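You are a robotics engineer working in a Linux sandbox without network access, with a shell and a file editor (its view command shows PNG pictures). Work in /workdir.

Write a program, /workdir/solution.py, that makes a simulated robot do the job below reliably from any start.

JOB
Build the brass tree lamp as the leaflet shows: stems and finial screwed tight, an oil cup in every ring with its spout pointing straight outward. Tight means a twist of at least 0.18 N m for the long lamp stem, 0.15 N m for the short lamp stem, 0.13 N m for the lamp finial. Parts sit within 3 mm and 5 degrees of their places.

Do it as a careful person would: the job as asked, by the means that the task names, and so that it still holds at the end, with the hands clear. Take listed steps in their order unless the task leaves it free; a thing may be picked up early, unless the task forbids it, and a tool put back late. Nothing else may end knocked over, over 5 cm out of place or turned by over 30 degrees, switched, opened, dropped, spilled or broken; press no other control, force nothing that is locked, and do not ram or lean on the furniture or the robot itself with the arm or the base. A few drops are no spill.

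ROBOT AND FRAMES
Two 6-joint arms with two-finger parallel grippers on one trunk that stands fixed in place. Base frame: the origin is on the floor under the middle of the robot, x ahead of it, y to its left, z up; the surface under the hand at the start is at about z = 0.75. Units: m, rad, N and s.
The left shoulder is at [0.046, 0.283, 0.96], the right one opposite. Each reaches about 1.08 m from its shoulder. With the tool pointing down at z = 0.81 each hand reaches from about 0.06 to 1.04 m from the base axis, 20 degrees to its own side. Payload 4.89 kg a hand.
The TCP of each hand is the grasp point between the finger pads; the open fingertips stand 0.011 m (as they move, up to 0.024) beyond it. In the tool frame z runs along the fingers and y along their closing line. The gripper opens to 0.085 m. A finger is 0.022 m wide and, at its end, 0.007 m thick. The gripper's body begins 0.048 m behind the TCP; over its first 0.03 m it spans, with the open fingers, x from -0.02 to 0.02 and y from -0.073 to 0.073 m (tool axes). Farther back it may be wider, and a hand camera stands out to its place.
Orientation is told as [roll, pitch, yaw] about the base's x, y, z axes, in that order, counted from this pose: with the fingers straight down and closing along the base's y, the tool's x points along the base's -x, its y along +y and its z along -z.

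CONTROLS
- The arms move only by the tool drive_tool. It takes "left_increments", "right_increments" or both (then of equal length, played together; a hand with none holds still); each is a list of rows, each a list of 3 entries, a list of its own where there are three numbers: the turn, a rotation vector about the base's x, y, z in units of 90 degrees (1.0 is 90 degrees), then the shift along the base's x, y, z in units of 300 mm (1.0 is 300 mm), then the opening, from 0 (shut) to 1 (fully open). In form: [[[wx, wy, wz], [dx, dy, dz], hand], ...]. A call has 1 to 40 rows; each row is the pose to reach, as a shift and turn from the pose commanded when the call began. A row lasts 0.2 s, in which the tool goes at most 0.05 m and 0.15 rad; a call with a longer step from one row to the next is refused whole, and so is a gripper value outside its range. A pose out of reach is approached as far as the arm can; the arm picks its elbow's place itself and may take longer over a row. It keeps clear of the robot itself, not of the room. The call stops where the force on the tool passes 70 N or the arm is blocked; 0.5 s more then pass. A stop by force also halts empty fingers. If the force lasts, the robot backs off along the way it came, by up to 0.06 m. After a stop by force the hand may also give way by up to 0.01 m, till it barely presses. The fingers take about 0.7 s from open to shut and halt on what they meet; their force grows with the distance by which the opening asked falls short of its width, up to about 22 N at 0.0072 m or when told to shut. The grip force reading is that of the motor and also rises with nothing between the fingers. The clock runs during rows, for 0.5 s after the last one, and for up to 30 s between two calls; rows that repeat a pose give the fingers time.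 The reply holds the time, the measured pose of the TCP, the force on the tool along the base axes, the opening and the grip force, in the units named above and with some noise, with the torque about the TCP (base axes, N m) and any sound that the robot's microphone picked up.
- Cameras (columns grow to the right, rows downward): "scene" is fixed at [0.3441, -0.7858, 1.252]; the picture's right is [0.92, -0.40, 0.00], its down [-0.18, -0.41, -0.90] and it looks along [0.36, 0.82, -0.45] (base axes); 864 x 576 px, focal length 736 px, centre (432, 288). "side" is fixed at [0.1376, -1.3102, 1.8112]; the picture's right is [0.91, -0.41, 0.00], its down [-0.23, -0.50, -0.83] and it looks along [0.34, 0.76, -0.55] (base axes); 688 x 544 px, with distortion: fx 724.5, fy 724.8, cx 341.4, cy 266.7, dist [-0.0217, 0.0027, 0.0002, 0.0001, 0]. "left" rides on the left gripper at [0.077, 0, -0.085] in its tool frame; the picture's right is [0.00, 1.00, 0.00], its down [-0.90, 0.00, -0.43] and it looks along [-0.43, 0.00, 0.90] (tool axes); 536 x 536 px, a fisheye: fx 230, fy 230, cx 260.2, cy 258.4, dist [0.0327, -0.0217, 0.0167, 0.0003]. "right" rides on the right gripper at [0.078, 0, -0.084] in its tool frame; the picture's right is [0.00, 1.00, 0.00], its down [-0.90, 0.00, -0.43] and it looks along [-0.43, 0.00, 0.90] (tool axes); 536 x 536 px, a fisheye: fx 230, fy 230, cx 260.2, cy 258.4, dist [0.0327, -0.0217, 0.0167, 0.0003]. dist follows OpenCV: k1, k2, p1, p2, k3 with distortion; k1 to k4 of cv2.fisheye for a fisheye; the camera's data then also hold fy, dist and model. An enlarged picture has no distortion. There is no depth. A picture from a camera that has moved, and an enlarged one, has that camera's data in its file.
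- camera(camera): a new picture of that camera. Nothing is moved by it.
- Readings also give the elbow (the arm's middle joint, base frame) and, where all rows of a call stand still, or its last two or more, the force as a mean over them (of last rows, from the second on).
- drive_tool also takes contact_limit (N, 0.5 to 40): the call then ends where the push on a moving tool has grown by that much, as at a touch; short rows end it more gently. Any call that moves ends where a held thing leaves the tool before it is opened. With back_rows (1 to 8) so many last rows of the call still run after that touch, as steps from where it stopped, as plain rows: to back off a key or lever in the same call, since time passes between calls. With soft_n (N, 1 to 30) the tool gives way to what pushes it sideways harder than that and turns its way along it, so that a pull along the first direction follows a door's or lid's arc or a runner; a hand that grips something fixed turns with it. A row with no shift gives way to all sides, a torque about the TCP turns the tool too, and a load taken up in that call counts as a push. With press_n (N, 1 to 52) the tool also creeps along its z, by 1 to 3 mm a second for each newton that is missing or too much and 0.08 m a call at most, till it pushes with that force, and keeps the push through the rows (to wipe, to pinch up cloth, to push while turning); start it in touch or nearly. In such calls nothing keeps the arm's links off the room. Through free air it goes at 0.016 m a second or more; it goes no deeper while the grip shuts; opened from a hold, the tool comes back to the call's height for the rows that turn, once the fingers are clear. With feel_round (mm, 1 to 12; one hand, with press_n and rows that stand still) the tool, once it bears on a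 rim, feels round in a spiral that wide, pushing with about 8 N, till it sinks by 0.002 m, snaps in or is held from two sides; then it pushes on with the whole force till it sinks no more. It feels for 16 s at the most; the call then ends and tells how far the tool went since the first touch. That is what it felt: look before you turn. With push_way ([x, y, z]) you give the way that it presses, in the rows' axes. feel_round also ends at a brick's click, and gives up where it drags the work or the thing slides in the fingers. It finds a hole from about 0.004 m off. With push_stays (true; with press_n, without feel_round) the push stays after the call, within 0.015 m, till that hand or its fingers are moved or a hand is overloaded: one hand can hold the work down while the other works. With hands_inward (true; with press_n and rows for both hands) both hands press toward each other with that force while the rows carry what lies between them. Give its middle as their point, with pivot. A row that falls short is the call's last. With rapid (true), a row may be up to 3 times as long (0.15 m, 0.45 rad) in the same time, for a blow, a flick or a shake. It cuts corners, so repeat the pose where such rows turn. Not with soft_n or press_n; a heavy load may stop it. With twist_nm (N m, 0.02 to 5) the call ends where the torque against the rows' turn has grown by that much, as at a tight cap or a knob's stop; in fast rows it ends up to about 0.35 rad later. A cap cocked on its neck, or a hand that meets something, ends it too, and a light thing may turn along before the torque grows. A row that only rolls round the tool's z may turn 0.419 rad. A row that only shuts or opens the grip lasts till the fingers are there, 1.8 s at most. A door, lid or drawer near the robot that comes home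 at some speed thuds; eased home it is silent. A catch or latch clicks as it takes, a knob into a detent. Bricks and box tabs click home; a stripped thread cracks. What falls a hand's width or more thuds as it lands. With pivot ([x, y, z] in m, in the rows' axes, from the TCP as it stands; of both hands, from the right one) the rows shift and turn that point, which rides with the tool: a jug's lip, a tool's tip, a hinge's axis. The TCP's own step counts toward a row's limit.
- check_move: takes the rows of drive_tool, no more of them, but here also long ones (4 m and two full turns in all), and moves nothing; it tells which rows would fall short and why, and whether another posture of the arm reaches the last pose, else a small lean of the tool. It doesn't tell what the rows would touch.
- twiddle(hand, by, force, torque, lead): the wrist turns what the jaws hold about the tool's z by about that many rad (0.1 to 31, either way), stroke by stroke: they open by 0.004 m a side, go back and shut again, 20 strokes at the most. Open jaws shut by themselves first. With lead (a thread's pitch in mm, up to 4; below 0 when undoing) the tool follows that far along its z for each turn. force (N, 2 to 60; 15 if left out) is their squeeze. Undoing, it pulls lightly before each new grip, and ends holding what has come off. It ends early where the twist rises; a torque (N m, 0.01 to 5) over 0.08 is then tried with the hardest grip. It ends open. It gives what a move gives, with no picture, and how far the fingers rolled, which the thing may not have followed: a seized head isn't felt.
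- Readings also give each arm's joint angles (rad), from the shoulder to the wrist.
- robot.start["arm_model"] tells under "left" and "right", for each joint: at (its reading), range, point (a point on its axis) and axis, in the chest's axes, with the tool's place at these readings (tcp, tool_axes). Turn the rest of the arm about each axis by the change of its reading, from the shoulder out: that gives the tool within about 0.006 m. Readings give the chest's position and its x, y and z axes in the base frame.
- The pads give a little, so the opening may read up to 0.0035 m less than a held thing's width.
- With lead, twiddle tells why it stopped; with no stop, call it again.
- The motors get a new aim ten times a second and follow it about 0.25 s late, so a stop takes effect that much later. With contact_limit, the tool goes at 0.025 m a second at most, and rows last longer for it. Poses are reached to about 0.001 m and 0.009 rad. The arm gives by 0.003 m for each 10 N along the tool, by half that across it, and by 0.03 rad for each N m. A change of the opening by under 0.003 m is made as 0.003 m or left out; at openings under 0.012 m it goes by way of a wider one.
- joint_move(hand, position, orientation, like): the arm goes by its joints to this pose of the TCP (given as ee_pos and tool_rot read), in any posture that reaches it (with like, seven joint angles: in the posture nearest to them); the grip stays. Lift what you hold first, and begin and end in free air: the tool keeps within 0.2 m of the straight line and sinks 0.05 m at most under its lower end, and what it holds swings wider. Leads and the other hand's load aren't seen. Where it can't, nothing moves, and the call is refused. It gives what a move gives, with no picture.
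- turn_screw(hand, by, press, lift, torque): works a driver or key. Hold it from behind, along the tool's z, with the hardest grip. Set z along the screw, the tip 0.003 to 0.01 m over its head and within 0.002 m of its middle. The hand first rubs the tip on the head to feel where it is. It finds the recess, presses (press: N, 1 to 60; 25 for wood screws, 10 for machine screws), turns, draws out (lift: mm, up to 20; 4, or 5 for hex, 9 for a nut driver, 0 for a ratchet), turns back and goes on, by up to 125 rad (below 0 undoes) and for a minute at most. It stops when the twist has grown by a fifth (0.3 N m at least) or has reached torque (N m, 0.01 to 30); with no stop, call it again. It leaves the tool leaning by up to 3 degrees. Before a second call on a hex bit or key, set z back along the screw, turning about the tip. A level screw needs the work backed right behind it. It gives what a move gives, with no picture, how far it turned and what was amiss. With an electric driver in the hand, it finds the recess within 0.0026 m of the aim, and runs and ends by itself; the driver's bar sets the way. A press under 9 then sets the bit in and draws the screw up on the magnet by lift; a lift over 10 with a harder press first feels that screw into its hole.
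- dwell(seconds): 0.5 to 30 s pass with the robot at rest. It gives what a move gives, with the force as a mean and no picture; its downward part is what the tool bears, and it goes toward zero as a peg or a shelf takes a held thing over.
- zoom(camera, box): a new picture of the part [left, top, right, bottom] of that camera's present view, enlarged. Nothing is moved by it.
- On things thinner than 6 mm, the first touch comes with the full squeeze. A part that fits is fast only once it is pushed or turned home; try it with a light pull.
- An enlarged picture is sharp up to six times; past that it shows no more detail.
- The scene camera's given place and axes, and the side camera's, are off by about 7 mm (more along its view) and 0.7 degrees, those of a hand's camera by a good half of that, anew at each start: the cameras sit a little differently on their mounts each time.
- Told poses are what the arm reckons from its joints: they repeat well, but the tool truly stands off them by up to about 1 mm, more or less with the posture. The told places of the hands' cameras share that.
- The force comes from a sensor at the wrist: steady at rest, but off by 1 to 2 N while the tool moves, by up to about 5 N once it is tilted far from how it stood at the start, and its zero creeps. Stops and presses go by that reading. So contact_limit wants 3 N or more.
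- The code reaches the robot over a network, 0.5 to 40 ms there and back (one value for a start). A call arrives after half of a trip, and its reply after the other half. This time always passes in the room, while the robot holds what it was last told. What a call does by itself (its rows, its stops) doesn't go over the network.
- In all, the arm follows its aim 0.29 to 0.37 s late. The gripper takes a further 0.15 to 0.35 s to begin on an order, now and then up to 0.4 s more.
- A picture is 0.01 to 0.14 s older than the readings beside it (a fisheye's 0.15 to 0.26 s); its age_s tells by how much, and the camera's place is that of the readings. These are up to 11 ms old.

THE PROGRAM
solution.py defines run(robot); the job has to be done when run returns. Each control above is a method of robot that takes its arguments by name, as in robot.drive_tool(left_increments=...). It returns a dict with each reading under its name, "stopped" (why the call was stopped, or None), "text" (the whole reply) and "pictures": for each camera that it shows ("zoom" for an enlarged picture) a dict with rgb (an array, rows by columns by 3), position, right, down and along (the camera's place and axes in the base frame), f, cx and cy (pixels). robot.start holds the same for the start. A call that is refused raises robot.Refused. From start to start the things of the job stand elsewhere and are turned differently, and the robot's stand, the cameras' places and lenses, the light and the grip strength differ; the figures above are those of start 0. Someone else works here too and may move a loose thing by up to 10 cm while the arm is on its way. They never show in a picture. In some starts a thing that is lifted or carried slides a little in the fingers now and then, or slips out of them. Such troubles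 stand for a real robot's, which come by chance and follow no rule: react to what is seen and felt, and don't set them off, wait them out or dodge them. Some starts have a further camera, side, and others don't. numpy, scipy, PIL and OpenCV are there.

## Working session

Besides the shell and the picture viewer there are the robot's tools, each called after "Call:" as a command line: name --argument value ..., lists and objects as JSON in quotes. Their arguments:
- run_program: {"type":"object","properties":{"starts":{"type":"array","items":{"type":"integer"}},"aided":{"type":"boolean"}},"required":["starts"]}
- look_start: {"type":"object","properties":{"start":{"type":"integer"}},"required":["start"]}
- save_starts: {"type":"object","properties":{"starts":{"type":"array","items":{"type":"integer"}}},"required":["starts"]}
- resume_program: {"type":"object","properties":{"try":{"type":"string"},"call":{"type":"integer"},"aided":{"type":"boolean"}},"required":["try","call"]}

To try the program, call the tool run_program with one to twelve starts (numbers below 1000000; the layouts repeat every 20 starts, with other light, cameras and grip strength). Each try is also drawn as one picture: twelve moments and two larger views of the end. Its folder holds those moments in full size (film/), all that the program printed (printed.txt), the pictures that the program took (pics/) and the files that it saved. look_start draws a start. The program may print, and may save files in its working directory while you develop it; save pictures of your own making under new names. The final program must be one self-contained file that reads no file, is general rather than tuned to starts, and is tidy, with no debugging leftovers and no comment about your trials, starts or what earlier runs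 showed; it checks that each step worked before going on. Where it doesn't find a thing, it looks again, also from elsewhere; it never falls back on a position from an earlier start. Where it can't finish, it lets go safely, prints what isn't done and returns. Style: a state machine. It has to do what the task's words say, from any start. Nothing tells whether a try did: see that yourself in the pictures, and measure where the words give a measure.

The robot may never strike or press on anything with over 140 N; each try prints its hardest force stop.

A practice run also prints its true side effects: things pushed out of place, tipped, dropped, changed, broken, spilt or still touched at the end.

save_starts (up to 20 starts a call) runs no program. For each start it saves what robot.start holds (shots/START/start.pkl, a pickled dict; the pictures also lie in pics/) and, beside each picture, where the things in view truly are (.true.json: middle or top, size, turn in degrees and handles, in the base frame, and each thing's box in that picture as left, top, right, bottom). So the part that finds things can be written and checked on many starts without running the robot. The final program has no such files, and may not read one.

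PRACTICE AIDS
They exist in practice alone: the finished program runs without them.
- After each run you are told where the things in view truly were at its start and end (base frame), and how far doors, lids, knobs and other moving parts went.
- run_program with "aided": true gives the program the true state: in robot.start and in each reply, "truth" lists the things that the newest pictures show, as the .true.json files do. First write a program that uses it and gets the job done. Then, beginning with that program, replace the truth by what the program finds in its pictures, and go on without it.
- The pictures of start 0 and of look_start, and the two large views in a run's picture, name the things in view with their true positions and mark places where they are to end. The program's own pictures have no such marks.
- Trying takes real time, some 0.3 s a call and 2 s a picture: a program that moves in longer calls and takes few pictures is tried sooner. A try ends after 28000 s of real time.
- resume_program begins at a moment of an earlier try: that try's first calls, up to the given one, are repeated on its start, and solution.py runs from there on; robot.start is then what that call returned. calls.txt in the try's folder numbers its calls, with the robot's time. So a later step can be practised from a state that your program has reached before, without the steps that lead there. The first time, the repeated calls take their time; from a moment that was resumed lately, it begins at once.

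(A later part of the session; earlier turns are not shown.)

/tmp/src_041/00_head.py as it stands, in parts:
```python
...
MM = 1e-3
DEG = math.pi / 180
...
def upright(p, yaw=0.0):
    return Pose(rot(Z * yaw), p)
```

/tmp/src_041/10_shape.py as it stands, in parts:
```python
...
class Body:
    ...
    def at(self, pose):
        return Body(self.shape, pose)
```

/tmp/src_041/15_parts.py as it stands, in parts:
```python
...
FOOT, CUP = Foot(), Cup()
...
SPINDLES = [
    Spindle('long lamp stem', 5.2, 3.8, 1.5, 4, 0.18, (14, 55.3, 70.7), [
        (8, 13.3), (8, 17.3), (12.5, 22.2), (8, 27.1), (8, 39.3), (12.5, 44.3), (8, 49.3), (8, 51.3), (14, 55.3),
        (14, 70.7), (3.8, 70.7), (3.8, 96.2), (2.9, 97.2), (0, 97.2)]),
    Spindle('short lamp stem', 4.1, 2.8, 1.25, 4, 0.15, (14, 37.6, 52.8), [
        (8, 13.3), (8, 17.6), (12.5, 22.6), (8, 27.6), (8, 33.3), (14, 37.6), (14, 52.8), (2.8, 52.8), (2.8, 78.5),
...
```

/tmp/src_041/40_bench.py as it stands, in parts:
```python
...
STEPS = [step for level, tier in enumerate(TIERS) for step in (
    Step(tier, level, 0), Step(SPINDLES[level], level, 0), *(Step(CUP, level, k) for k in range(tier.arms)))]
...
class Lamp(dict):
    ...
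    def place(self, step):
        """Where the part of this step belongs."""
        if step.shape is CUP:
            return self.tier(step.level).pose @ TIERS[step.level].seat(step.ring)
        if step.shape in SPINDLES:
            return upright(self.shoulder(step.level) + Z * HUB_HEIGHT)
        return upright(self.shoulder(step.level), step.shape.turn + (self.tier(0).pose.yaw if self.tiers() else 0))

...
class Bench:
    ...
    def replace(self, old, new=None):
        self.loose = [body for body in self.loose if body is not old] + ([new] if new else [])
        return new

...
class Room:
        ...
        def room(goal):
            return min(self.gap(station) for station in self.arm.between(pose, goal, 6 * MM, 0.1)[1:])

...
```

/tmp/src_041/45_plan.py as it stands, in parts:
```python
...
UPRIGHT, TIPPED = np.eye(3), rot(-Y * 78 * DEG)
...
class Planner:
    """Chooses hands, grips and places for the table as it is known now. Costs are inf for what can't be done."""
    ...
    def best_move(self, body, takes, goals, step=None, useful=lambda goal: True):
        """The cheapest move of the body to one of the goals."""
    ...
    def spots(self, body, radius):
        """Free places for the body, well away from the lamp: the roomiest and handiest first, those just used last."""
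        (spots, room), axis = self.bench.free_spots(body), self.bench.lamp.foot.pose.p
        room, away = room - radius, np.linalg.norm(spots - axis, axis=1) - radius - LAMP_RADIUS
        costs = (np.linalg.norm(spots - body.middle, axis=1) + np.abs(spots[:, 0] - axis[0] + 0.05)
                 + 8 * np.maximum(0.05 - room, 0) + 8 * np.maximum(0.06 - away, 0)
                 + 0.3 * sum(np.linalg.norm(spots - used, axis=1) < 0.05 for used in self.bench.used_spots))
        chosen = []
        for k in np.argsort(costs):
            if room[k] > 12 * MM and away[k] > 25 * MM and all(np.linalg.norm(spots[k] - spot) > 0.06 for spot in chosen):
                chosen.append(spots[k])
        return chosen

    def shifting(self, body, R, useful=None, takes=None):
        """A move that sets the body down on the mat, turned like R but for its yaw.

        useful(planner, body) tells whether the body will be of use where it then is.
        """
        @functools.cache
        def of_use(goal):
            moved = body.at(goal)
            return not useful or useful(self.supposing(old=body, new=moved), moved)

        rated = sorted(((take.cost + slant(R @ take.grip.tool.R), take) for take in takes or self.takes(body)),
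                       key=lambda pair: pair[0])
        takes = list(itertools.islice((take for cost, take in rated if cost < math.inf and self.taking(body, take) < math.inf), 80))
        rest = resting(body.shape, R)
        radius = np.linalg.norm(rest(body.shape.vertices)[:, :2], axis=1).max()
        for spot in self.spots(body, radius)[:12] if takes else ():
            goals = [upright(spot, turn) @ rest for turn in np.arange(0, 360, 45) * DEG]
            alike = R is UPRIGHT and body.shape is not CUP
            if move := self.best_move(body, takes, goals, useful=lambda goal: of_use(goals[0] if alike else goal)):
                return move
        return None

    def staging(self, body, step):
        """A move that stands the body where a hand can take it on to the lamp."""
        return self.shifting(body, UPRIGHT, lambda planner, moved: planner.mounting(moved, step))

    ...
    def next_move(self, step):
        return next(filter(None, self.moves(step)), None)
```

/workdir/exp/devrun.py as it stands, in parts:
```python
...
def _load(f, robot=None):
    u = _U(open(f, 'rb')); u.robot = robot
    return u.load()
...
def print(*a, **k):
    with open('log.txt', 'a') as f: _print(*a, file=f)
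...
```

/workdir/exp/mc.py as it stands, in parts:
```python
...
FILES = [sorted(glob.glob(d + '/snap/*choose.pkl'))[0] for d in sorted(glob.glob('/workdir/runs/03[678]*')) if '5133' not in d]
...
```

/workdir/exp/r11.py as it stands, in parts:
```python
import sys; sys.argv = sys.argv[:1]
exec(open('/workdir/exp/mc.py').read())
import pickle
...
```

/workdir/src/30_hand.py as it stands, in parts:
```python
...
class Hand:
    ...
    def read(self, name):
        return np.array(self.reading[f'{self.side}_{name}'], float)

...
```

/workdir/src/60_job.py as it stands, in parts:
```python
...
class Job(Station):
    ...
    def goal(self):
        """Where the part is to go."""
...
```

```bash
cd /workdir && cat > exp/r12.py <<'E'
import sys; sys.argv = sys.argv[:1]
exec(open('/workdir/exp/mc.py').read())
job = _load([f for f in FILES if '4010' in f][0])[0]; b = job.bench; b.used_spots = []
for step in STEPS[:15]:
    part = sorted((x for x in b.loose if x.shape is step.shape), key=Planner(b, job.hands).from_axis)[0]
    b.replace(part); b.lamp[step] = part.at(b.lamp.place(step))
old = next(x for x in b.loose if x.shape is SPINDLES[2]); new = b.replace(old, old.at(upright([0.9, -0.25, b.level])))
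P = Planner(b, job.hands); t = time.process_time()
print(np.array(P.spots(new, 0.014))[:, :2].round(2).tolist())
m = P.next_move(STEPS[15]); print(m and (m.hand.side, m.goal.p, m.step), '%.0fs' % (time.process_time() - t))
E
python exp/r12.py; python - <<'E'
def rep(a,b):
    global s
    assert s.count(a)==1,a
    s=s.replace(a,b)
p='src/45_plan.py'
s=open(p).read()
rep('''        """Free places for the body, well away from the lamp: the roomiest and handiest first, those just used last."""
''','''        """Free places all over the mat, well away from the lamp: the roomiest and handiest first, those just used last."""
''')
rep('''            if room[k] > 12 * MM and away[k] > 25 * MM and all(np.linalg.norm(spots[k] - spot) > 0.06 for spot in chosen):
''','''            apart = 0.06 if len(chosen) < 12 else 0.09
            if room[k] > 12 * MM and away[k] > 25 * MM and all(np.linalg.norm(spots[k] - spot) > apart for spot in chosen):
''')
rep('''        for spot in self.spots(body, radius)[:12] if takes else ():
            goals = [upright(spot, turn) @ rest for turn in np.arange(0, 360, 45) * DEG]
            alike = R is UPRIGHT and body.shape is not CUP
            if move := self.best_move(body, takes, goals, useful=lambda goal: of_use(goals[0] if alike else goal)):
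                return move
''','''        alike = R is UPRIGHT and body.shape is not CUP
        for spot in self.spots(body, radius) if takes else ():
            goals = [upright(spot, turn) @ rest for turn in np.arange(0, 360, 45) * DEG]
            if alike and not of_use(goals[0]):
                continue
            if move := self.best_move(body, takes, goals, useful=lambda goal: alike or of_use(goal)):
                return move
''')
open(p,'w').write(s)
E
python exp/r12.py
```

```text
[[0.73, -0.24], [0.79, -0.24], [0.73, -0.18], [0.79, -0.18], [0.85, -0.21], [0.84, -0.14], [0.91, -0.32], [0.7, -0.12], [0.95, -0.25], [0.97, -0.31], [0.76, -0.12], [0.96, -0.19], [1.01, -0.25], [0.85, -0.27], [1.03, -0.31], [0.94, -0.13], [0.95, -0.05], [1.07, -0.25], [0.73, 0.24], [1.09, -0.31], [0.79, 0.25], [0.73, 0.3], [0.85, 0.23], [0.94, 0.15], [0.94, 0.01], [0.79, 0.31], [1.13, -0.25], [0.73, 0.36], [0.91, 0.21], [0.85, 0.29], [1.15, -0.31], [0.95, 0.09], [0.79, 0.37], [0.73, 0.42], [0.91, 0.27], [0.85, 0.35], [0.68, 0.2], [1.03, -0.19], [0.79, 0.43], [0.86, -0.08], [0.91, 0.33], [0.85, 0.41], [0.97, 0.32], [0.91, 0.39], [1.09, -0.19], [0.97, 0.38], [0.97, 0.21], [1.03, 0.33], [0.95, 0.44], [1.03, 0.39], [1.09, 0.33], [1.09, 0.39], [1.15, 0.33], [1.15, 0.39]]
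('right', array([ 0.726, -0.184,  0.759]), None) 19s
[[0.73, -0.24], [0.79, -0.24], [0.73, -0.18], [0.79, -0.18], [0.85, -0.21], [0.84, -0.14], [0.91, -0.32], [0.7, -0.12], [0.95, -0.25], [0.97, -0.31], [0.76, -0.12], [0.96, -0.19], [1.04, -0.24], [0.95, -0.05], [1.06, -0.33], [0.73, 0.24], [0.82, 0.24], [0.73, 0.33], [0.94, 0.15], [1.13, -0.25], [0.91, 0.24], [0.82, 0.33], [1.15, -0.34], [0.73, 0.42], [0.95, 0.04], [0.91, 0.33], [0.82, 0.42], [0.91, 0.42], [1.0, 0.33], [1.0, 0.42], [1.09, 0.33], [1.09, 0.42]]
('right', array([ 0.726, -0.184,  0.759]), None) 2s
```

```bash
cd /workdir && cat src/45_plan.py && ls runs | tail -20
```

```text
# ---------------------------------------------------------------- planning a move

Grip = collections.namedtuple('Grip', 'hold tool width opening way')
Grip.__doc__ = """A hold, the tool's pose in the part's frame, the part's width between the pads, the opening with which
the fingers come and go, and the direction in which the part is lifted off."""
Move = collections.namedtuple('Move', 'hand body grip goal step dragged', defaults=[False])
Move.__doc__ = 'A part to be carried or dragged to a goal: on the lamp for this step, or on the mat if step is None.'
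HOVER, LEAST_GAP, GOOD_GAP = 55 * MM, 1.5 * MM, 6 * MM
LAMP_RADIUS = TIERS[0].reach + 29 * MM
MOST_FAILURES = 4
UPRIGHT, TIPPED = np.eye(3), rot(-Y * 78 * DEG)


class Take:
    """A hand with a grip, and the cost of the two."""

    def __init__(self, cost, hand, grip):
        self.cost, self.hand, self.grip = cost, hand, grip


def standing(body):
    return body.pose.tilt < 20 * DEG


def grip_axes(body, firm):
    """The tool's axes in the part's frame, closing across the part's axis, the fingers pointing more or less down."""
    up = body.pose.R[2]
    level = bearing(up) if abs(up[2]) < 0.95 else 0.0
    most = 180 if not firm else 30 if body.shape is CUP else 0
    for turn in level + np.arange(0, 360, 10 if firm else 15) * DEG:
        if abs(up @ heading(turn + math.pi / 2)) < 0.52:
            for pitch in np.arange(-most, min(most + 1, 180), 15 if firm else 7.5) * DEG:
                if up @ (R := rot(Z * turn) @ rot(Y * pitch) @ DOWN)[:, 2] < -math.cos(61 * DEG):
                    yield R


def grips(body, hold, firm):
    """Tool poses for taking a body, each with its grips and their costs. Only firm ones are good enough to set it on the lamp."""
    up = body.pose.R[2]
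    headroom = body.pose(Z * hold.height)[2] - body.skin[:, 2].min() - 2.5 * MM - ARM_THICKNESS * (body.shape in TIERS)
    for R in grip_axes(body, firm):
        across = body.shape.vertices @ R[:, 1] if body.shape is CUP else np.array([-0.5, 0.5]) * hold.width
        width, (edge, slope, plunge) = np.ptp(across), up @ R
        if firm and width > hold.width + 0.5 * MM:
            continue
        for aside, depth in ((0, hold.depth), (0, 4 * MM), (8 * MM * np.clip(-3 * edge, -1, 1), 3 * MM)):
            dip = (PAD_WIDTH / 2 - abs(aside)) * abs(edge) - depth * plunge + (width / 2 + 7 * MM) * abs(slope)
            if dip < headroom:
                break
        pinch = np.array([aside, -(across.min() + across.max()) / 2, fingertip(width) - depth])
        tool = Pose(R, Z * hold.height - R @ pinch + up * np.clip(dip - headroom, 0, 2.5 * MM))
        cost = 2 * abs(slope) + 2 * math.acos(min(1, -plunge)) * standing(body)
        cost += math.asin(min(1, abs(R[0, 1]))) * (body.shape is CUP)
        ways = [Z] if firm or plunge < -0.9 else [Z, -body.pose.R @ R[:, 2]]
        spares = [hold.spare] if abs(slope) > 0.3 else sorted({hold.spare, 7 * MM}, reverse=True)
        yield tool, [(cost + 0.5 * i + 0.4 * j, Grip(hold, tool, width, width + spare, way))
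                     for i, way in enumerate(ways) for j, spare in enumerate(spares)]


def above(pose, height=HOVER, way=Z):
    return pose.shifted(way * height)


def cheapest(options, rate):
    """The option with the least cost plus rating, or None. Ratings aren't negative and are dear to work out."""
    least, chosen = math.inf, None
    for cost, option in sorted(options, key=lambda pair: pair[0]):
        if cost >= least - 0.15:
            break
        if (total := cost + rate(option)) < least:
            least, chosen = total, option
    return chosen


def strain(hand, tool):
    """The cost of a long reach and of a wrist near the end of its range; inf out of reach."""
    slack = min(hand.arm.slack(tool), hand.arm.slack(above(tool)))
    if slack < 4 * MM:
        return math.inf
    return 0.005 / (slack + 0.01) + 0.5 * abs(tool.p[1] - hand.arm.base[1]) + 0.03 * hand.arm.roll(tool) ** 2


def slant(R):
    """The cost of a tool that leans far or closes on a slope where it lets go."""
    lean = angle_between(R[:, 2], -Z)
    return 2 * max(0.0, lean - 45 * DEG) + abs(R[2, 1]) if lean < 70 * DEG and abs(R[2, 1]) < 0.52 else math.inf


class Planner:
    """Chooses hands, grips and places for the table as it is known now. Costs are inf for what can't be done."""

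    def __init__(self, bench, hands):
        self.bench, self.hands = bench, hands
        self.takes, self.taking = functools.cache(self.takes), functools.cache(self.taking)

    def supposing(self, lamp=None, old=None, new=None):
        """A planner for the table as it would be with another lamp, or with an old body replaced by a new one."""
        bench = copy.copy(self.bench)
        bench.lamp = lamp or bench.lamp
        bench.replace(old, new)
        return Planner(bench, self.hands)

    def access(self, hand, body, tool, opening, way=Z):
        """The cost of crowding, and of failures before, where the hand comes down to this pose. The body is left out."""
        room, hover = Room(self.bench, hand.arm, opening, without=body), above(tool, HOVER, way)
        if room.gap(tool) < LEAST_GAP or room.gap(hover) < GOOD_GAP or not room.passes(hover, tool, lambda pose: LEAST_GAP):
            return math.inf
        failures = sum(np.linalg.norm(tool.p - failed.p) < 0.02 and np.linalg.norm(rotvec(tool.R @ failed.R.T)) < 0.25
                       for failed in self.bench.failed_poses)
        return failures + 2 * max(0.0, 1 - room.near(tool, room.boxes) / GOOD_GAP) if failures < MOST_FAILURES else math.inf

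    def takes(self, body, firm=False, hold=None):
        """Costs, hands and grips within reach of the body."""
        takes = []
        for (tool, variants), hand in itertools.product(grips(body, hold or body.shape.hold, firm), self.hands):
            if (effort := strain(hand, body.pose @ tool)) < math.inf:
                takes += [Take(cost + effort, hand, grip) for cost, grip in variants]
        return sorted(takes, key=lambda take: take.cost)

    def taking(self, body, take):
        """The cost of crowding in taking the body this way and lifting it."""
        hand, grip = take.hand, take.grip
        if hand.load:
            return 0.0
        tool = body.pose @ grip.tool
        if (cost := self.access(hand, body, tool, grip.opening, grip.way)) == math.inf:
            return cost
        laden = Room(self.bench, hand.arm, grip.width, body.at(grip.tool.inv()), body)
        lifted = (above(tool, height, grip.way) for height in (0.03, HOVER))
        return cost if laden.passes(*lifted, lambda pose: 3 * MM) else math.inf

    def best_move(self, body, takes, goals, step=None, useful=lambda goal: True):
        """The cheapest move of the body to one of the goals."""
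        def rate(option):
            take, goal = option
            cost = self.taking(body, take)
            if cost < math.inf:
                cost += self.access(take.hand, body, goal @ take.grip.tool, take.grip.opening)
            return cost if cost < math.inf and useful(goal) else math.inf

        options = []
        for take, goal in itertools.product(takes, goals):
            tool = goal @ take.grip.tool
            options.append((take.cost + slant(tool.R) + strain(take.hand, tool), (take, goal)))
        best = cheapest(options, rate)
        return best and Move(best[0].hand, body, best[0].grip, best[1], step)

    def mounting(self, body, step):
        """A move that takes the body straight to its place on the lamp."""
        if not standing(body):
            return None
        places = self.bench.lamp.places(step)
        if step.shape in SPINDLES:
            places = [places[0].turned(Z * turn) for turn in np.arange(0, 360, 60) * DEG]
        return self.best_move(body, self.takes(body, True), places, step)

    def spots(self, body, radius):
        """Free places all over the mat, well away from the lamp: the roomiest and handiest first, those just used last."""
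        (spots, room), axis = self.bench.free_spots(body), self.bench.lamp.foot.pose.p
        room, away = room - radius, np.linalg.norm(spots - axis, axis=1) - radius - LAMP_RADIUS
        costs = (np.linalg.norm(spots - body.middle, axis=1) + np.abs(spots[:, 0] - axis[0] + 0.05)
                 + 8 * np.maximum(0.05 - room, 0) + 8 * np.maximum(0.06 - away, 0)
                 + 0.3 * sum(np.linalg.norm(spots - used, axis=1) < 0.05 for used in self.bench.used_spots))
        chosen = []
        for k in np.argsort(costs):
            apart = 0.06 if len(chosen) < 12 else 0.09
            if room[k] > 12 * MM and away[k] > 25 * MM and all(np.linalg.norm(spots[k] - spot) > apart for spot in chosen):
                chosen.append(spots[k])
        return chosen

    def shifting(self, body, R, useful=None, takes=None):
        """A move that sets the body down on the mat, turned like R but for its yaw.

        useful(planner, body) tells whether the body will be of use where it then is.
        """
        @functools.cache
        def of_use(goal):
            moved = body.at(goal)
            return not useful or useful(self.supposing(old=body, new=moved), moved)

        rated = sorted(((take.cost + slant(R @ take.grip.tool.R), take) for take in takes or self.takes(body)),
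                       key=lambda pair: pair[0])
        takes = list(itertools.islice((take for cost, take in rated if cost < math.inf and self.taking(body, take) < math.inf), 80))
        rest = resting(body.shape, R)
        radius = np.linalg.norm(rest(body.shape.vertices)[:, :2], axis=1).max()
        alike = R is UPRIGHT and body.shape is not CUP
        for spot in self.spots(body, radius) if takes else ():
            goals = [upright(spot, turn) @ rest for turn in np.arange(0, 360, 45) * DEG]
            if alike and not of_use(goals[0]):
                continue
            if move := self.best_move(body, takes, goals, useful=lambda goal: alike or of_use(goal)):
                return move
        return None

    def staging(self, body, step):
        """A move that stands the body where a hand can take it on to the lamp."""
        return self.shifting(body, UPRIGHT, lambda planner, moved: planner.mounting(moved, step))

    def tipping(self, body):
        """A move that lays an overturned cup on its side, from where it can be stood up."""
        return self.shifting(body, TIPPED) if body.shape is CUP and body.pose.tilt > 100 * DEG else None

    def turning(self, body):
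        """A move that puts a lying part down as it lies, but where it can be stood up or tipped."""
        return None if standing(body) else self.shifting(
            body, body.pose.R, lambda planner, moved: planner.shifting(moved, UPRIGHT) or planner.tipping(moved))

    def clearing(self, body):
        """A move that takes the body out of the way."""
        def clear(planner, moved):
            return np.linalg.norm(moved.middle - body.middle) > 0.03 and not planner.shut_in(moved)

        return self.shifting(body, UPRIGHT, clear) or self.tipping(body) or self.turning(body)

    def can_take(self, body):
        return any(self.taking(body, take) < math.inf for take in self.takes(body))

    def pulls(self, body):
        """Straight shifts over the mat that take the body clear of its neighbours, those to the most room first."""
        cloud, skin, pulls = self.bench.cloud(body), body.skin[::3], []
        for reach, way in itertools.product((0.04, 0.08), np.arange(0, 360, 30) * DEG):
            along = np.arange(0, reach + 1 * MM, 4 * MM)
            points = skin + np.outer(along, heading(way))[:, None]
            gaps = cloud.query(points, distance_upper_bound=0.03)[0].min(1).clip(0, 0.03)
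            on_mat = within(points[-1], self.bench.mat).all() and abs(skin[:, 2].min() - self.bench.level) < 4 * MM
            if on_mat and (gaps > np.minimum(gaps[0] - 1 * MM + 0.15 * along, 3 * MM)).all():
                pulls.append((0.1 * reach - gaps[-1], reach * heading(way)))
        return [shift for _, shift in sorted(pulls, key=lambda pull: pull[0])]

    def dragging(self, body):
        """A move that pulls a hemmed-in body over the mat, to where it can be taken."""
        def reaching(planner, pose, take):
            return planner.access(take.hand, None, pose @ take.grip.tool, take.grip.opening, take.grip.way)

        if self.can_take(body):
            return None
        rated = [(take.cost + reaching(self, body.pose, take), take)
                 for hold in (body.shape.hold, *body.shape.end_holds) for take in self.takes(body, False, hold)]
        takes = [take for cost, take in sorted(rated, key=lambda pair: pair[0]) if cost < math.inf]
        for shift in self.pulls(body) if takes else ():
            moved = body.at(body.pose.shifted(shift))
            later = self.supposing(old=body, new=moved)
            for take in takes if later.can_take(moved) else ():
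                room, tool = Room(self.bench, take.hand.arm, take.grip.opening, without=body), body.pose @ take.grip.tool
                if room.passes(tool, tool.shifted(shift), lambda pose: LEAST_GAP) and reaching(later, moved.pose, take) < math.inf:
                    return Move(take.hand, body, take.grip, moved.pose, None, dragged=True)
        return None

    def freeing(self, body):
        """Moves that make room to take the body; None for those that turn out not to work."""
        around = cKDTree(body.skin)
        neighbours = [other for other in self.bench.loose if other is not body and around.query(other.skin)[0].min() < 25 * MM]
        yield from map(self.clearing, neighbours)
        yield from map(self.dragging, [body, *neighbours])

    def putting_down(self, hand):
        """A move that sets down what the hand holds."""
        body, width = hand.held, max(hand.opening, hand.load.shape.hold.width)
        takes = [Take(0.0, hand, Grip(body.shape.hold, hand.load.pose.inv(), width, width + 10 * MM, Z))]
        for move in filter(None, (self.shifting(body, R, takes=takes) for R in (UPRIGHT, body.pose.R))):
            return move
        raise Trouble(f'no place was found to put the {body.shape.name} down')

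    def finished(self):
        return self.supposing(self.bench.lamp.finished())

    def shut_in(self, body):
        """Whether the finished lamp would leave no room to take this loose part from above."""
        return self.from_axis(body) < 0.2 and not any(
            take.grip.way is Z and self.finished.taking(body, take) < 1 for take in self.takes(body, standing(body)))

    def from_axis(self, body):
        return np.linalg.norm((body.skin - self.bench.lamp.foot.pose.p)[:, :2], axis=1).min()

    def moves(self, step):
        """What could be done toward the step, the most direct first; None for what turns out not to work."""
        shut_in, place = list(filter(self.shut_in, self.bench.loose)), self.bench.lamp.place(step)
        for body in shut_in:
            yield body.shape is step.shape and self.mounting(body, step)
            nearly_home = body.shape is step.shape and np.linalg.norm(body.pose.p - place.p) < 10 * MM
            yield self.staging(body, step) if nearly_home else self.clearing(body)
        for body in shut_in:
            yield from self.freeing(body)
        parts = sorted((body for body in self.bench.loose if body.shape is step.shape), key=self.from_axis)
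        yield from (self.mounting(body, step) for body in parts)
        yield from (self.staging(body, step) for body in parts)
        yield from map(self.tipping, parts)
        yield from map(self.turning, parts)
        for body in parts:
            yield from self.freeing(body)

    def next_move(self, step):
        return next(filter(None, self.moves(step)), None)
041_start8114
041_start8135
041_start8156
041_start8178
041_start8199
042_start8027
043_start8027
044_start8027
045_start9000
045_start9021
045_start9043
045_start9064
045_start9085
045_start9106
045_start9127
045_start9148
045_start9170
045_start9191
045_start9217
045_start9242
```

```bash
cd /workdir && cat src/60_job.py
```

```text
# ---------------------------------------------------------------- the job

class Job(Station):
    """The state machine. Each state does one thing, checks it, and returns the next state."""
    MOST_TROUBLES, MOST_MOVES, MOST_DEAD_ENDS, MOST_SETBACKS = 40, 100, 3, 3
    STROKE = 3.0

    def __init__(self, robot):
        super().__init__(robot)
        self.move = self.last_seen = None
        self.troubles = self.moves = self.dead_ends = self.tries = self.setbacks = 0
        self.lost = collections.Counter()
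        self.inspected = self.lamp_in_doubt = self.load_in_doubt = False

    def run(self, state):
        """Goes from state to state. A fit that breaks down in its arithmetic is a trouble like any other."""
        while state:
            try:
                state = state()
            except (Trouble, ValueError) as trouble:
                print(f'{state.__name__}: {trouble}')
                self.troubles += 1
                state = self.recover if self.troubles < self.MOST_TROUBLES else self.finish

    def look_round(self):
        """Finds the leaflet, the mat and the foot in wide views from high up."""
        bench, pictures = self.bench, []
        bench.unseen = 0.28
        for hand in self.hands:
            place = 0.74 - 0.03 * (self.troubles % 4), math.copysign(0.12 + 0.04 * (self.troubles % 3), hand.arm.base[1]), 1.12
            self.travel(hand, Pose(DOWN, place).turned(-0.3 * Y))
            pictures.append(hand.picture(np.array([0.76, 0, bench.level]), 0.3))
        corners = (0.4, -0.65), (1.15, 0.65)
        bench.leaflet = find_leaflet(Plan(pictures, *corners, bench.level))
        plan = Plan(pictures, *corners, bench.level, [bench.leaflet])
        bench.mat = find_mat(plan)
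        for foot in plan.candidates(FOOT, FOOT.rests[0], 1):
            bench.lamp[FOOT_STEP], bench.unseen = foot, 0.115
            return self.survey
        raise Trouble('the lamp foot was not seen')

    def survey(self):
        """Calibrates each hand's camera on the foot and finds the parts."""
        bench, pictures = self.bench, []
        for hand in self.hands[::-1]:
            known = bench.lamp.foot
            hand.mount, foot = calibrate(self.look_around(hand, known.pose(Z * 0.04), 0.09, CALIBRATION_VIEWS), known)
            if pictures and np.linalg.norm(known.pose.p - foot.pose.p) < 4 * MM:
                hand.offset = hand.offset + known.pose.p - foot.pose.p
            else:
                bench.lamp[FOOT_STEP], bench.level = foot, foot.pose.p[2]
            for point in self.lookouts(hand):
                pictures += self.look_down(hand, point, 0.39, 0.21)
        bench.leaflet = find_leaflet(self.plan_of(pictures, ()))
        bench.mat = find_mat(self.plan_of(pictures, bench.fixtures()))
        bench.loose = self.plan_of(pictures, bench.fixtures()).find(bench.missing(), BELIEVABLE)
        self.note_bare_places(pictures)
        bench.unseen = 0.0
        return self.choose

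    def choose(self):
        """Plans the next move."""
        bench, self.tries, self.setbacks = self.bench, 0, 0
        self.lost &= bench.missing()
        if self.moves >= self.MOST_MOVES or self.dead_ends >= self.MOST_DEAD_ENDS:
            return self.finish
        if bench.missing() - self.lost:
            return self.search
        if self.lamp_in_doubt:
            return self.inspect
        step = next((step for step in STEPS if step not in bench.lamp), None)
        if step is None:
            return self.finish if self.inspected else self.inspect
        self.move, self.moves = Planner(bench, self.hands).next_move(step), self.moves + 1
        if self.move:
            return self.approach
        self.dead_ends += 1
        self.lost.clear()
        for body in [body for body in bench.loose if body.shape is step.shape]:
            self.last_seen = body.middle
            self.review(pictures := self.look_closely(body.middle))
            bench.replace(body)
            self.pick_out(pictures, body.middle)
        raise Trouble(f'no way was found to bring the {describe(step)}')

    def search(self):
        """Looks for missing parts: where one was last seen, about the lamp, and then all over the table."""
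        bench, self.bench.tried_spots = self.bench, []
        points = [point for hand in self.hands for point in self.lookouts(hand)]
        points += [np.array([bench.mat[0][0] - 0.15, y, bench.level]) for y in np.linspace(*bench.mat[:, 1], 4)]
        first = points[0] if self.last_seen is None else self.last_seen
        looks = [functools.partial(self.look_over, point)
                 for point in [first, *sorted(points, key=lambda point: np.linalg.norm(point - first))]]
        near_lamp = np.linalg.norm((first - bench.lamp.foot.pose.p)[:2]) < LAMP_RADIUS + 0.02
        looks.insert(0 if near_lamp else 1, self.look_over_lamp)
        for look in looks:
            look()
            if not bench.missing() - self.lost:
                return self.choose
        self.lost = bench.missing()
        raise Trouble('not found: ' + ', '.join(shape.name for shape in self.lost))

    def approach(self):
        """Goes over the part and looks at it closely."""
        hand, body, grip = self.move[:3]
        hand.asked, self.inspected, self.last_seen = grip.opening, False, body.middle
        with self.bench.trying(tool := body.pose @ grip.tool):
            self.travel(hand, above(tool, HOVER, grip.way))
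            pictures, others = [hand.picture(body.middle, body.shape.radius + 15 * MM)], self.bench.others(body)
            seen = fit_resting(pictures, body, others, 8 * MM)
            if merit(pictures, seen, others) < 0.55:
                self.bench.replace(body)
                raise Trouble(f'the {body.shape.name} is not where it was')
        self.move = self.move._replace(body=self.bench.replace(body, seen))
        turn = np.linalg.norm(rotvec(seen.pose.R @ body.pose.R.T))
        return self.grasp if np.linalg.norm(seen.middle - body.middle) < 4 * MM and turn < 8 * DEG else self.choose

    def grasp(self):
        """Goes down and closes on the part."""
        hand, body, grip = self.move[:3]
        tool, hold = body.pose @ grip.tool, grip.hold
        legs = (above(tool, HOVER - 5 * MM, grip.way), 2 * MM), (above(tool, 10 * MM, grip.way), 5 * MM), (tool, 2.5 * MM)
        with self.bench.trying(tool):
            if hand.feel_to(*legs):
                raise Trouble(f'the fingers touched something on their way to the {body.shape.name}')
            hand.set_opening(0)
            if not hold.width - 4 * MM < hand.opening < grip.width + 2 * MM:
                raise Trouble(f'the fingers did not close on the {body.shape.name}')
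        inside = hand.pose.inv() @ body.pose
        share = np.clip((hand.opening + 1.3 * MM - hold.width) / (grip.width - hold.width + 0.1 * MM), 0, 1)
        aside = share * grip.tool.inv()(Z * hold.height)[1]
        hand.load = body.at(inside.shifted(Y * (aside - inside(Z * hold.height)[1])))
        self.bench.replace(body)
        return self.drag if self.move.dragged else self.lift

    def drag(self):
        """Pulls the part over the mat to its goal, or till it meets something."""
        self.load_in_doubt = self.move.hand.feel_to((self.tool_at(1 * MM), 3 * MM), limit=8.0)
        return self.release

    def lift(self):
        """Lifts the part off."""
        self.move.hand.move(above(self.move.hand.pose, HOVER, self.move.grip.way), step=0.02)
        return self.carry

    def goal(self):
        """Where the part is to go."""
        goal, step = self.move.goal, self.move.step
        if step is None:
            return goal
        if step.shape in SPINDLES:
            return upright(self.bench.lamp.place(step).p, goal.yaw)
        return min(self.bench.lamp.places(step), key=lambda place: abs(wrap(place.yaw - goal.yaw)))

    def tool_at(self, height):
        """The tool's pose that has the held part so high above its goal."""
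        return above(self.goal() @ self.move.hand.load.pose.inv(), height)

    def hover(self):
        """The tool's pose from which the part is let down; a low one for a cup that goes in under a higher tier."""
        step, room = self.move.step, self.room(self.move.hand)
        gaps = (room.gap(self.tool_at(height * MM)) for height in range(25, 50, 5))
        return self.tool_at(20 * MM if step and step.shape is CUP and min(gaps) < 4 * MM else 45 * MM)

    def carry(self):
        """Takes the part over its goal."""
        with self.bench.trying(self.tool_at(0)):
            self.travel(self.move.hand, self.hover())
        return self.aim

    def aim(self):
        """Sees how the part sits in the fingers and where the lamp stands."""
        hand, step, others = self.move.hand, self.move.step, self.bench.others()
        if not hand.gripping:
            raise Trouble('the part has left the fingers')
        picture = hand.picture((hand.held.middle + self.goal().p) / 2, max(hand.load.shape.radius + 0.03, 0.08))
        held = fit_held(picture, hand.held, others)
        self.load_in_doubt = agreement([picture], held, others) < 0.35
        if not self.load_in_doubt:
            hand.load = held.at(picture.tool.inv() @ held.pose)
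        if step and self.load_in_doubt:
            raise Trouble(f'the {held.shape.name} was not seen well in the fingers')
        if step and step.shape in SPINDLES and hand.load.pose.tilt < math.pi - 2.5 * DEG:
            raise Trouble(f'the {held.shape.name} is askew in the fingers')
        if step and not self.check_lamp([picture], [held]):
            self.lamp_in_doubt = True
            raise Trouble('the lamp does not look as it should')
        if step and step.shape in SPINDLES and not self.check_top_tier():
            raise Trouble(f'the {TIERS[step.level].name} has been turned')
        return self.lower if np.linalg.norm(self.hover().p - hand.pose.p) < 15 * MM else self.carry

    def lower(self):
        """Lowers the part till it rests at its goal, or a spindle on the start of the thread."""
        hand, step = self.move.hand, self.move.step
        if step is None:
            entry = 30 * MM * self.load_in_doubt
        elif step.shape is CUP:
            entry = RING_HEIGHT - RING_FLOOR
        else:
            entry = (self.bench.lamp.stud_top(step.level) - self.goal().p)[2]
        hand.settle(self.tool_at(entry + 10 * MM), contact_limit=10.0)
        hand.feel_to((self.tool_at(entry + 4 * MM), 3 * MM), (self.tool_at(-1.5 * MM), 1.2 * MM))
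        short, threaded = (hand.held.pose.p - self.goal().p)[2], step and step.shape in SPINDLES
        if not hand.gripping:
            raise Trouble('the part has left the fingers')
        if short < (entry if threaded else 5 * MM) - 2.5 * MM:
            return self.screw if threaded else self.release
        self.tries += 1
        if step is None and (self.load_in_doubt or self.tries >= 2):
            self.load_in_doubt = True
            return self.release
        hand.move(self.hover(), step=0.02)
        if self.tries >= 3:
            self.lamp_in_doubt = True
            raise Trouble(f'the {hand.load.shape.name} does not go down')
        return self.aim

    def let_go(self):
        """Notes the part at its goal; one that may topple or roll there has to be found anew."""
        hand, body, step = self.move.hand, self.move.body.at(self.goal()), self.move.step
        hand.load, self.last_seen = None, body.middle
        self.bench.used_spots = [] if step else [*self.bench.used_spots, body.pose.p]
        if step:
            self.bench.lamp[step] = body
        elif standing(body) and not self.load_in_doubt:
            self.bench.replace(None, body)

    def centre_on_spindle(self, roll):
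        """Sets the open fingers squarely round the spindle that is on the lamp."""
        hand, grip, step = self.move.hand, self.move.grip, self.move.step
        hand.set_opening(grip.opening)
        hand.settle(hand.arm.posed(self.bench.lamp.place(step)(grip.tool.p), -Z, roll))

    def screw(self):
        """Runs the spindle down its thread, to a little short of its seat."""
        hand, spindle = self.move.hand, self.move.step.shape
        self.let_go()
        left = 2 * math.pi * spindle.turns - 0.7 * self.STROKE
        while left > 0.5 and not hand.call('twiddle', hand=hand.side, by=min(left, 31), force=10, lead=spindle.pitch, torque=0.08):
            left -= max(1.0, hand.reading['fingers rolled'])
            self.centre_on_spindle(hand.arm.roll(hand.pose))
        return self.seat

    def seat(self):
        """Turns the spindle slowly till it meets its seat."""
        hand, pitch = self.move.hand, self.move.step.shape.pitch * MM
        for _ in range(16):
            self.centre_on_spindle(self.STROKE / 2)
            hand.set_opening(0)
            stroke = [hand.pose.turned(-Z * turn).shifted(-Z * turn * pitch / (2 * math.pi))
                      for turn in np.linspace(0, self.STROKE, 61)[1:]]
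            if hand.follow(stroke, twist_nm=0.06):
                return self.tighten
        return self.unscrew

    def tighten(self):
        """Turns the spindle on, a little at a time, till the wrist reads more than the twist that counts as tight.

        The pads' hold on the round band comes and goes as they slip, so the twist is also read after short steps.
        Each spindle gets less than the one below it, which would else turn along and take the tier with it.
        """
        hand, spindle = self.move.hand, self.move.step.shape
        for _ in range(12):
            self.centre_on_spindle(0)
            stopped = hand.call('twiddle', hand=hand.side, by=0.3, force=60, lead=spindle.pitch, torque=1.55 * spindle.twist)
            if 'torque asked' in (stopped or ''):
                return self.release
            self.centre_on_spindle(0)
            hand.wait(1.0)
            zero = hand.read('torque')[2]
            hand.set_opening(0)
            for _ in range(14):
                hand.follow([hand.pose.turned(-Z * 0.045)])
                if hand.read('torque')[2] - zero > 1.3 * spindle.twist:
                    return self.release
        return self.unscrew

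    def unscrew(self):
        """Takes off a spindle that hasn't come down tight on its seat, to begin with it anew."""
        hand, grip, step = self.move.hand, self.move.grip, self.move.step
        tool = hand.arm.posed(self.bench.lamp[step].pose(grip.tool.p), -Z, 0)
        hand.set_opening(grip.opening)
        self.travel(hand, above(tool))
        hand.feel_to((tool, 3 * MM))
        for _ in range(5):
            hand.call('twiddle', hand=hand.side, by=-31, force=40, lead=-step.shape.pitch)
            if hand.opening < grip.width + 1 * MM:
                hand.asked, hand.load = 0, self.bench.lamp.pop(step).at(grip.tool.inv())
                self.rise(hand)
                raise Trouble(f'the {step.shape.name} did not come tight on its seat')
            self.centre_on_spindle(hand.arm.roll(hand.pose))
        self.bench.flaws.append(f'the {step.shape.name} is not tight on its seat')
        return self.finish

    def release(self):
        """Lets go and lifts the hand clear."""
        hand = self.move.hand
        hand.set_opening(self.move.grip.opening)
        self.let_go()
        self.rise(hand)
        return self.check if self.move.step else self.choose

    def check(self):
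        """Sees that the part sits on the lamp as it should."""
        bench, hand, step = self.bench, self.move.hand, self.move.step
        place = bench.lamp[step].pose.p
        pictures = [hand.picture(place, 0.07 if step.shape is CUP else TIERS[step.level].radius + 0.02)]
        if step.shape in SPINDLES:
            pictures += self.look_aslant(hand, place, 0.24, 0.12, 2, np.linspace(-1, 1, 5))
        fits = self.check_lamp(pictures) or self.check_lamp(self.look_at_lamp())
        if step.shape in TIERS:
            if not fits:
                del bench.lamp[step]
            elif self.check_top_tier():
                return self.choose
        elif self.check_part(pictures, step):
            return self.choose
        elif step in bench.lamp:
            return self.unscrew
        raise Trouble(f'the {describe(step)} does not sit as it should')

    def inspect(self):
        """Looks the whole lamp over."""
        self.look_over_lamp()
        self.inspected, self.lamp_in_doubt = True, False
        return self.choose

    def free(self, hand):
        """Opens a shut hand, after lowering what it still holds till that rests on something."""
        if hand.load and hand.gripping:
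            hand.feel_to((above(hand.pose, TABLE_HEIGHT - hand.pose.p[2]), 4 * MM))
        if hand.load:
            hand.load, self.last_seen = None, hand.pose.p
        if hand.asked == 0:
            hand.set_opening(hand.opening + 12 * MM)

    def recover(self):
        """Frees the hands, so that the job can go on from what is on the table."""
        self.setbacks += 1
        for hand in self.hands:
            if hand.load:
                hand.wait(1.0)
                hand.note_slip()
            if not (hand.load and hand.gripping) or self.setbacks > self.MOST_SETBACKS:
                self.free(hand)
            if self.room(hand).gap(hand.pose) < 8 * MM:
                self.rise(hand)
            if hand.load:
                self.move, self.tries = Planner(self.bench, self.hands).putting_down(hand), 0
                return self.carry
        return self.look_round if self.bench.unseen else self.choose

    def finish(self):
        """Sets down what is still held, takes the hands clear, and tells what isn't done."""
        for hand in self.hands:
            with contextlib.suppress(Trouble, ValueError):
                self.free(hand)
                if self.room(hand).gap(hand.pose) < TRAVEL_GAP:
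                    self.rise(hand)
                self.park(hand)
        lamp = self.bench.lamp
        undone = self.bench.flaws + [f'the {describe(step)} is not in its place'
                                     for step in STEPS if not lamp.holds(lamp.get(step), step, share=1)]
        print('Not done: ' + '; '.join(undone) + '.' if undone else 'The lamp is built.')
        return None


def run(robot):
    job = Job(robot)
    job.run(job.look_round)
```

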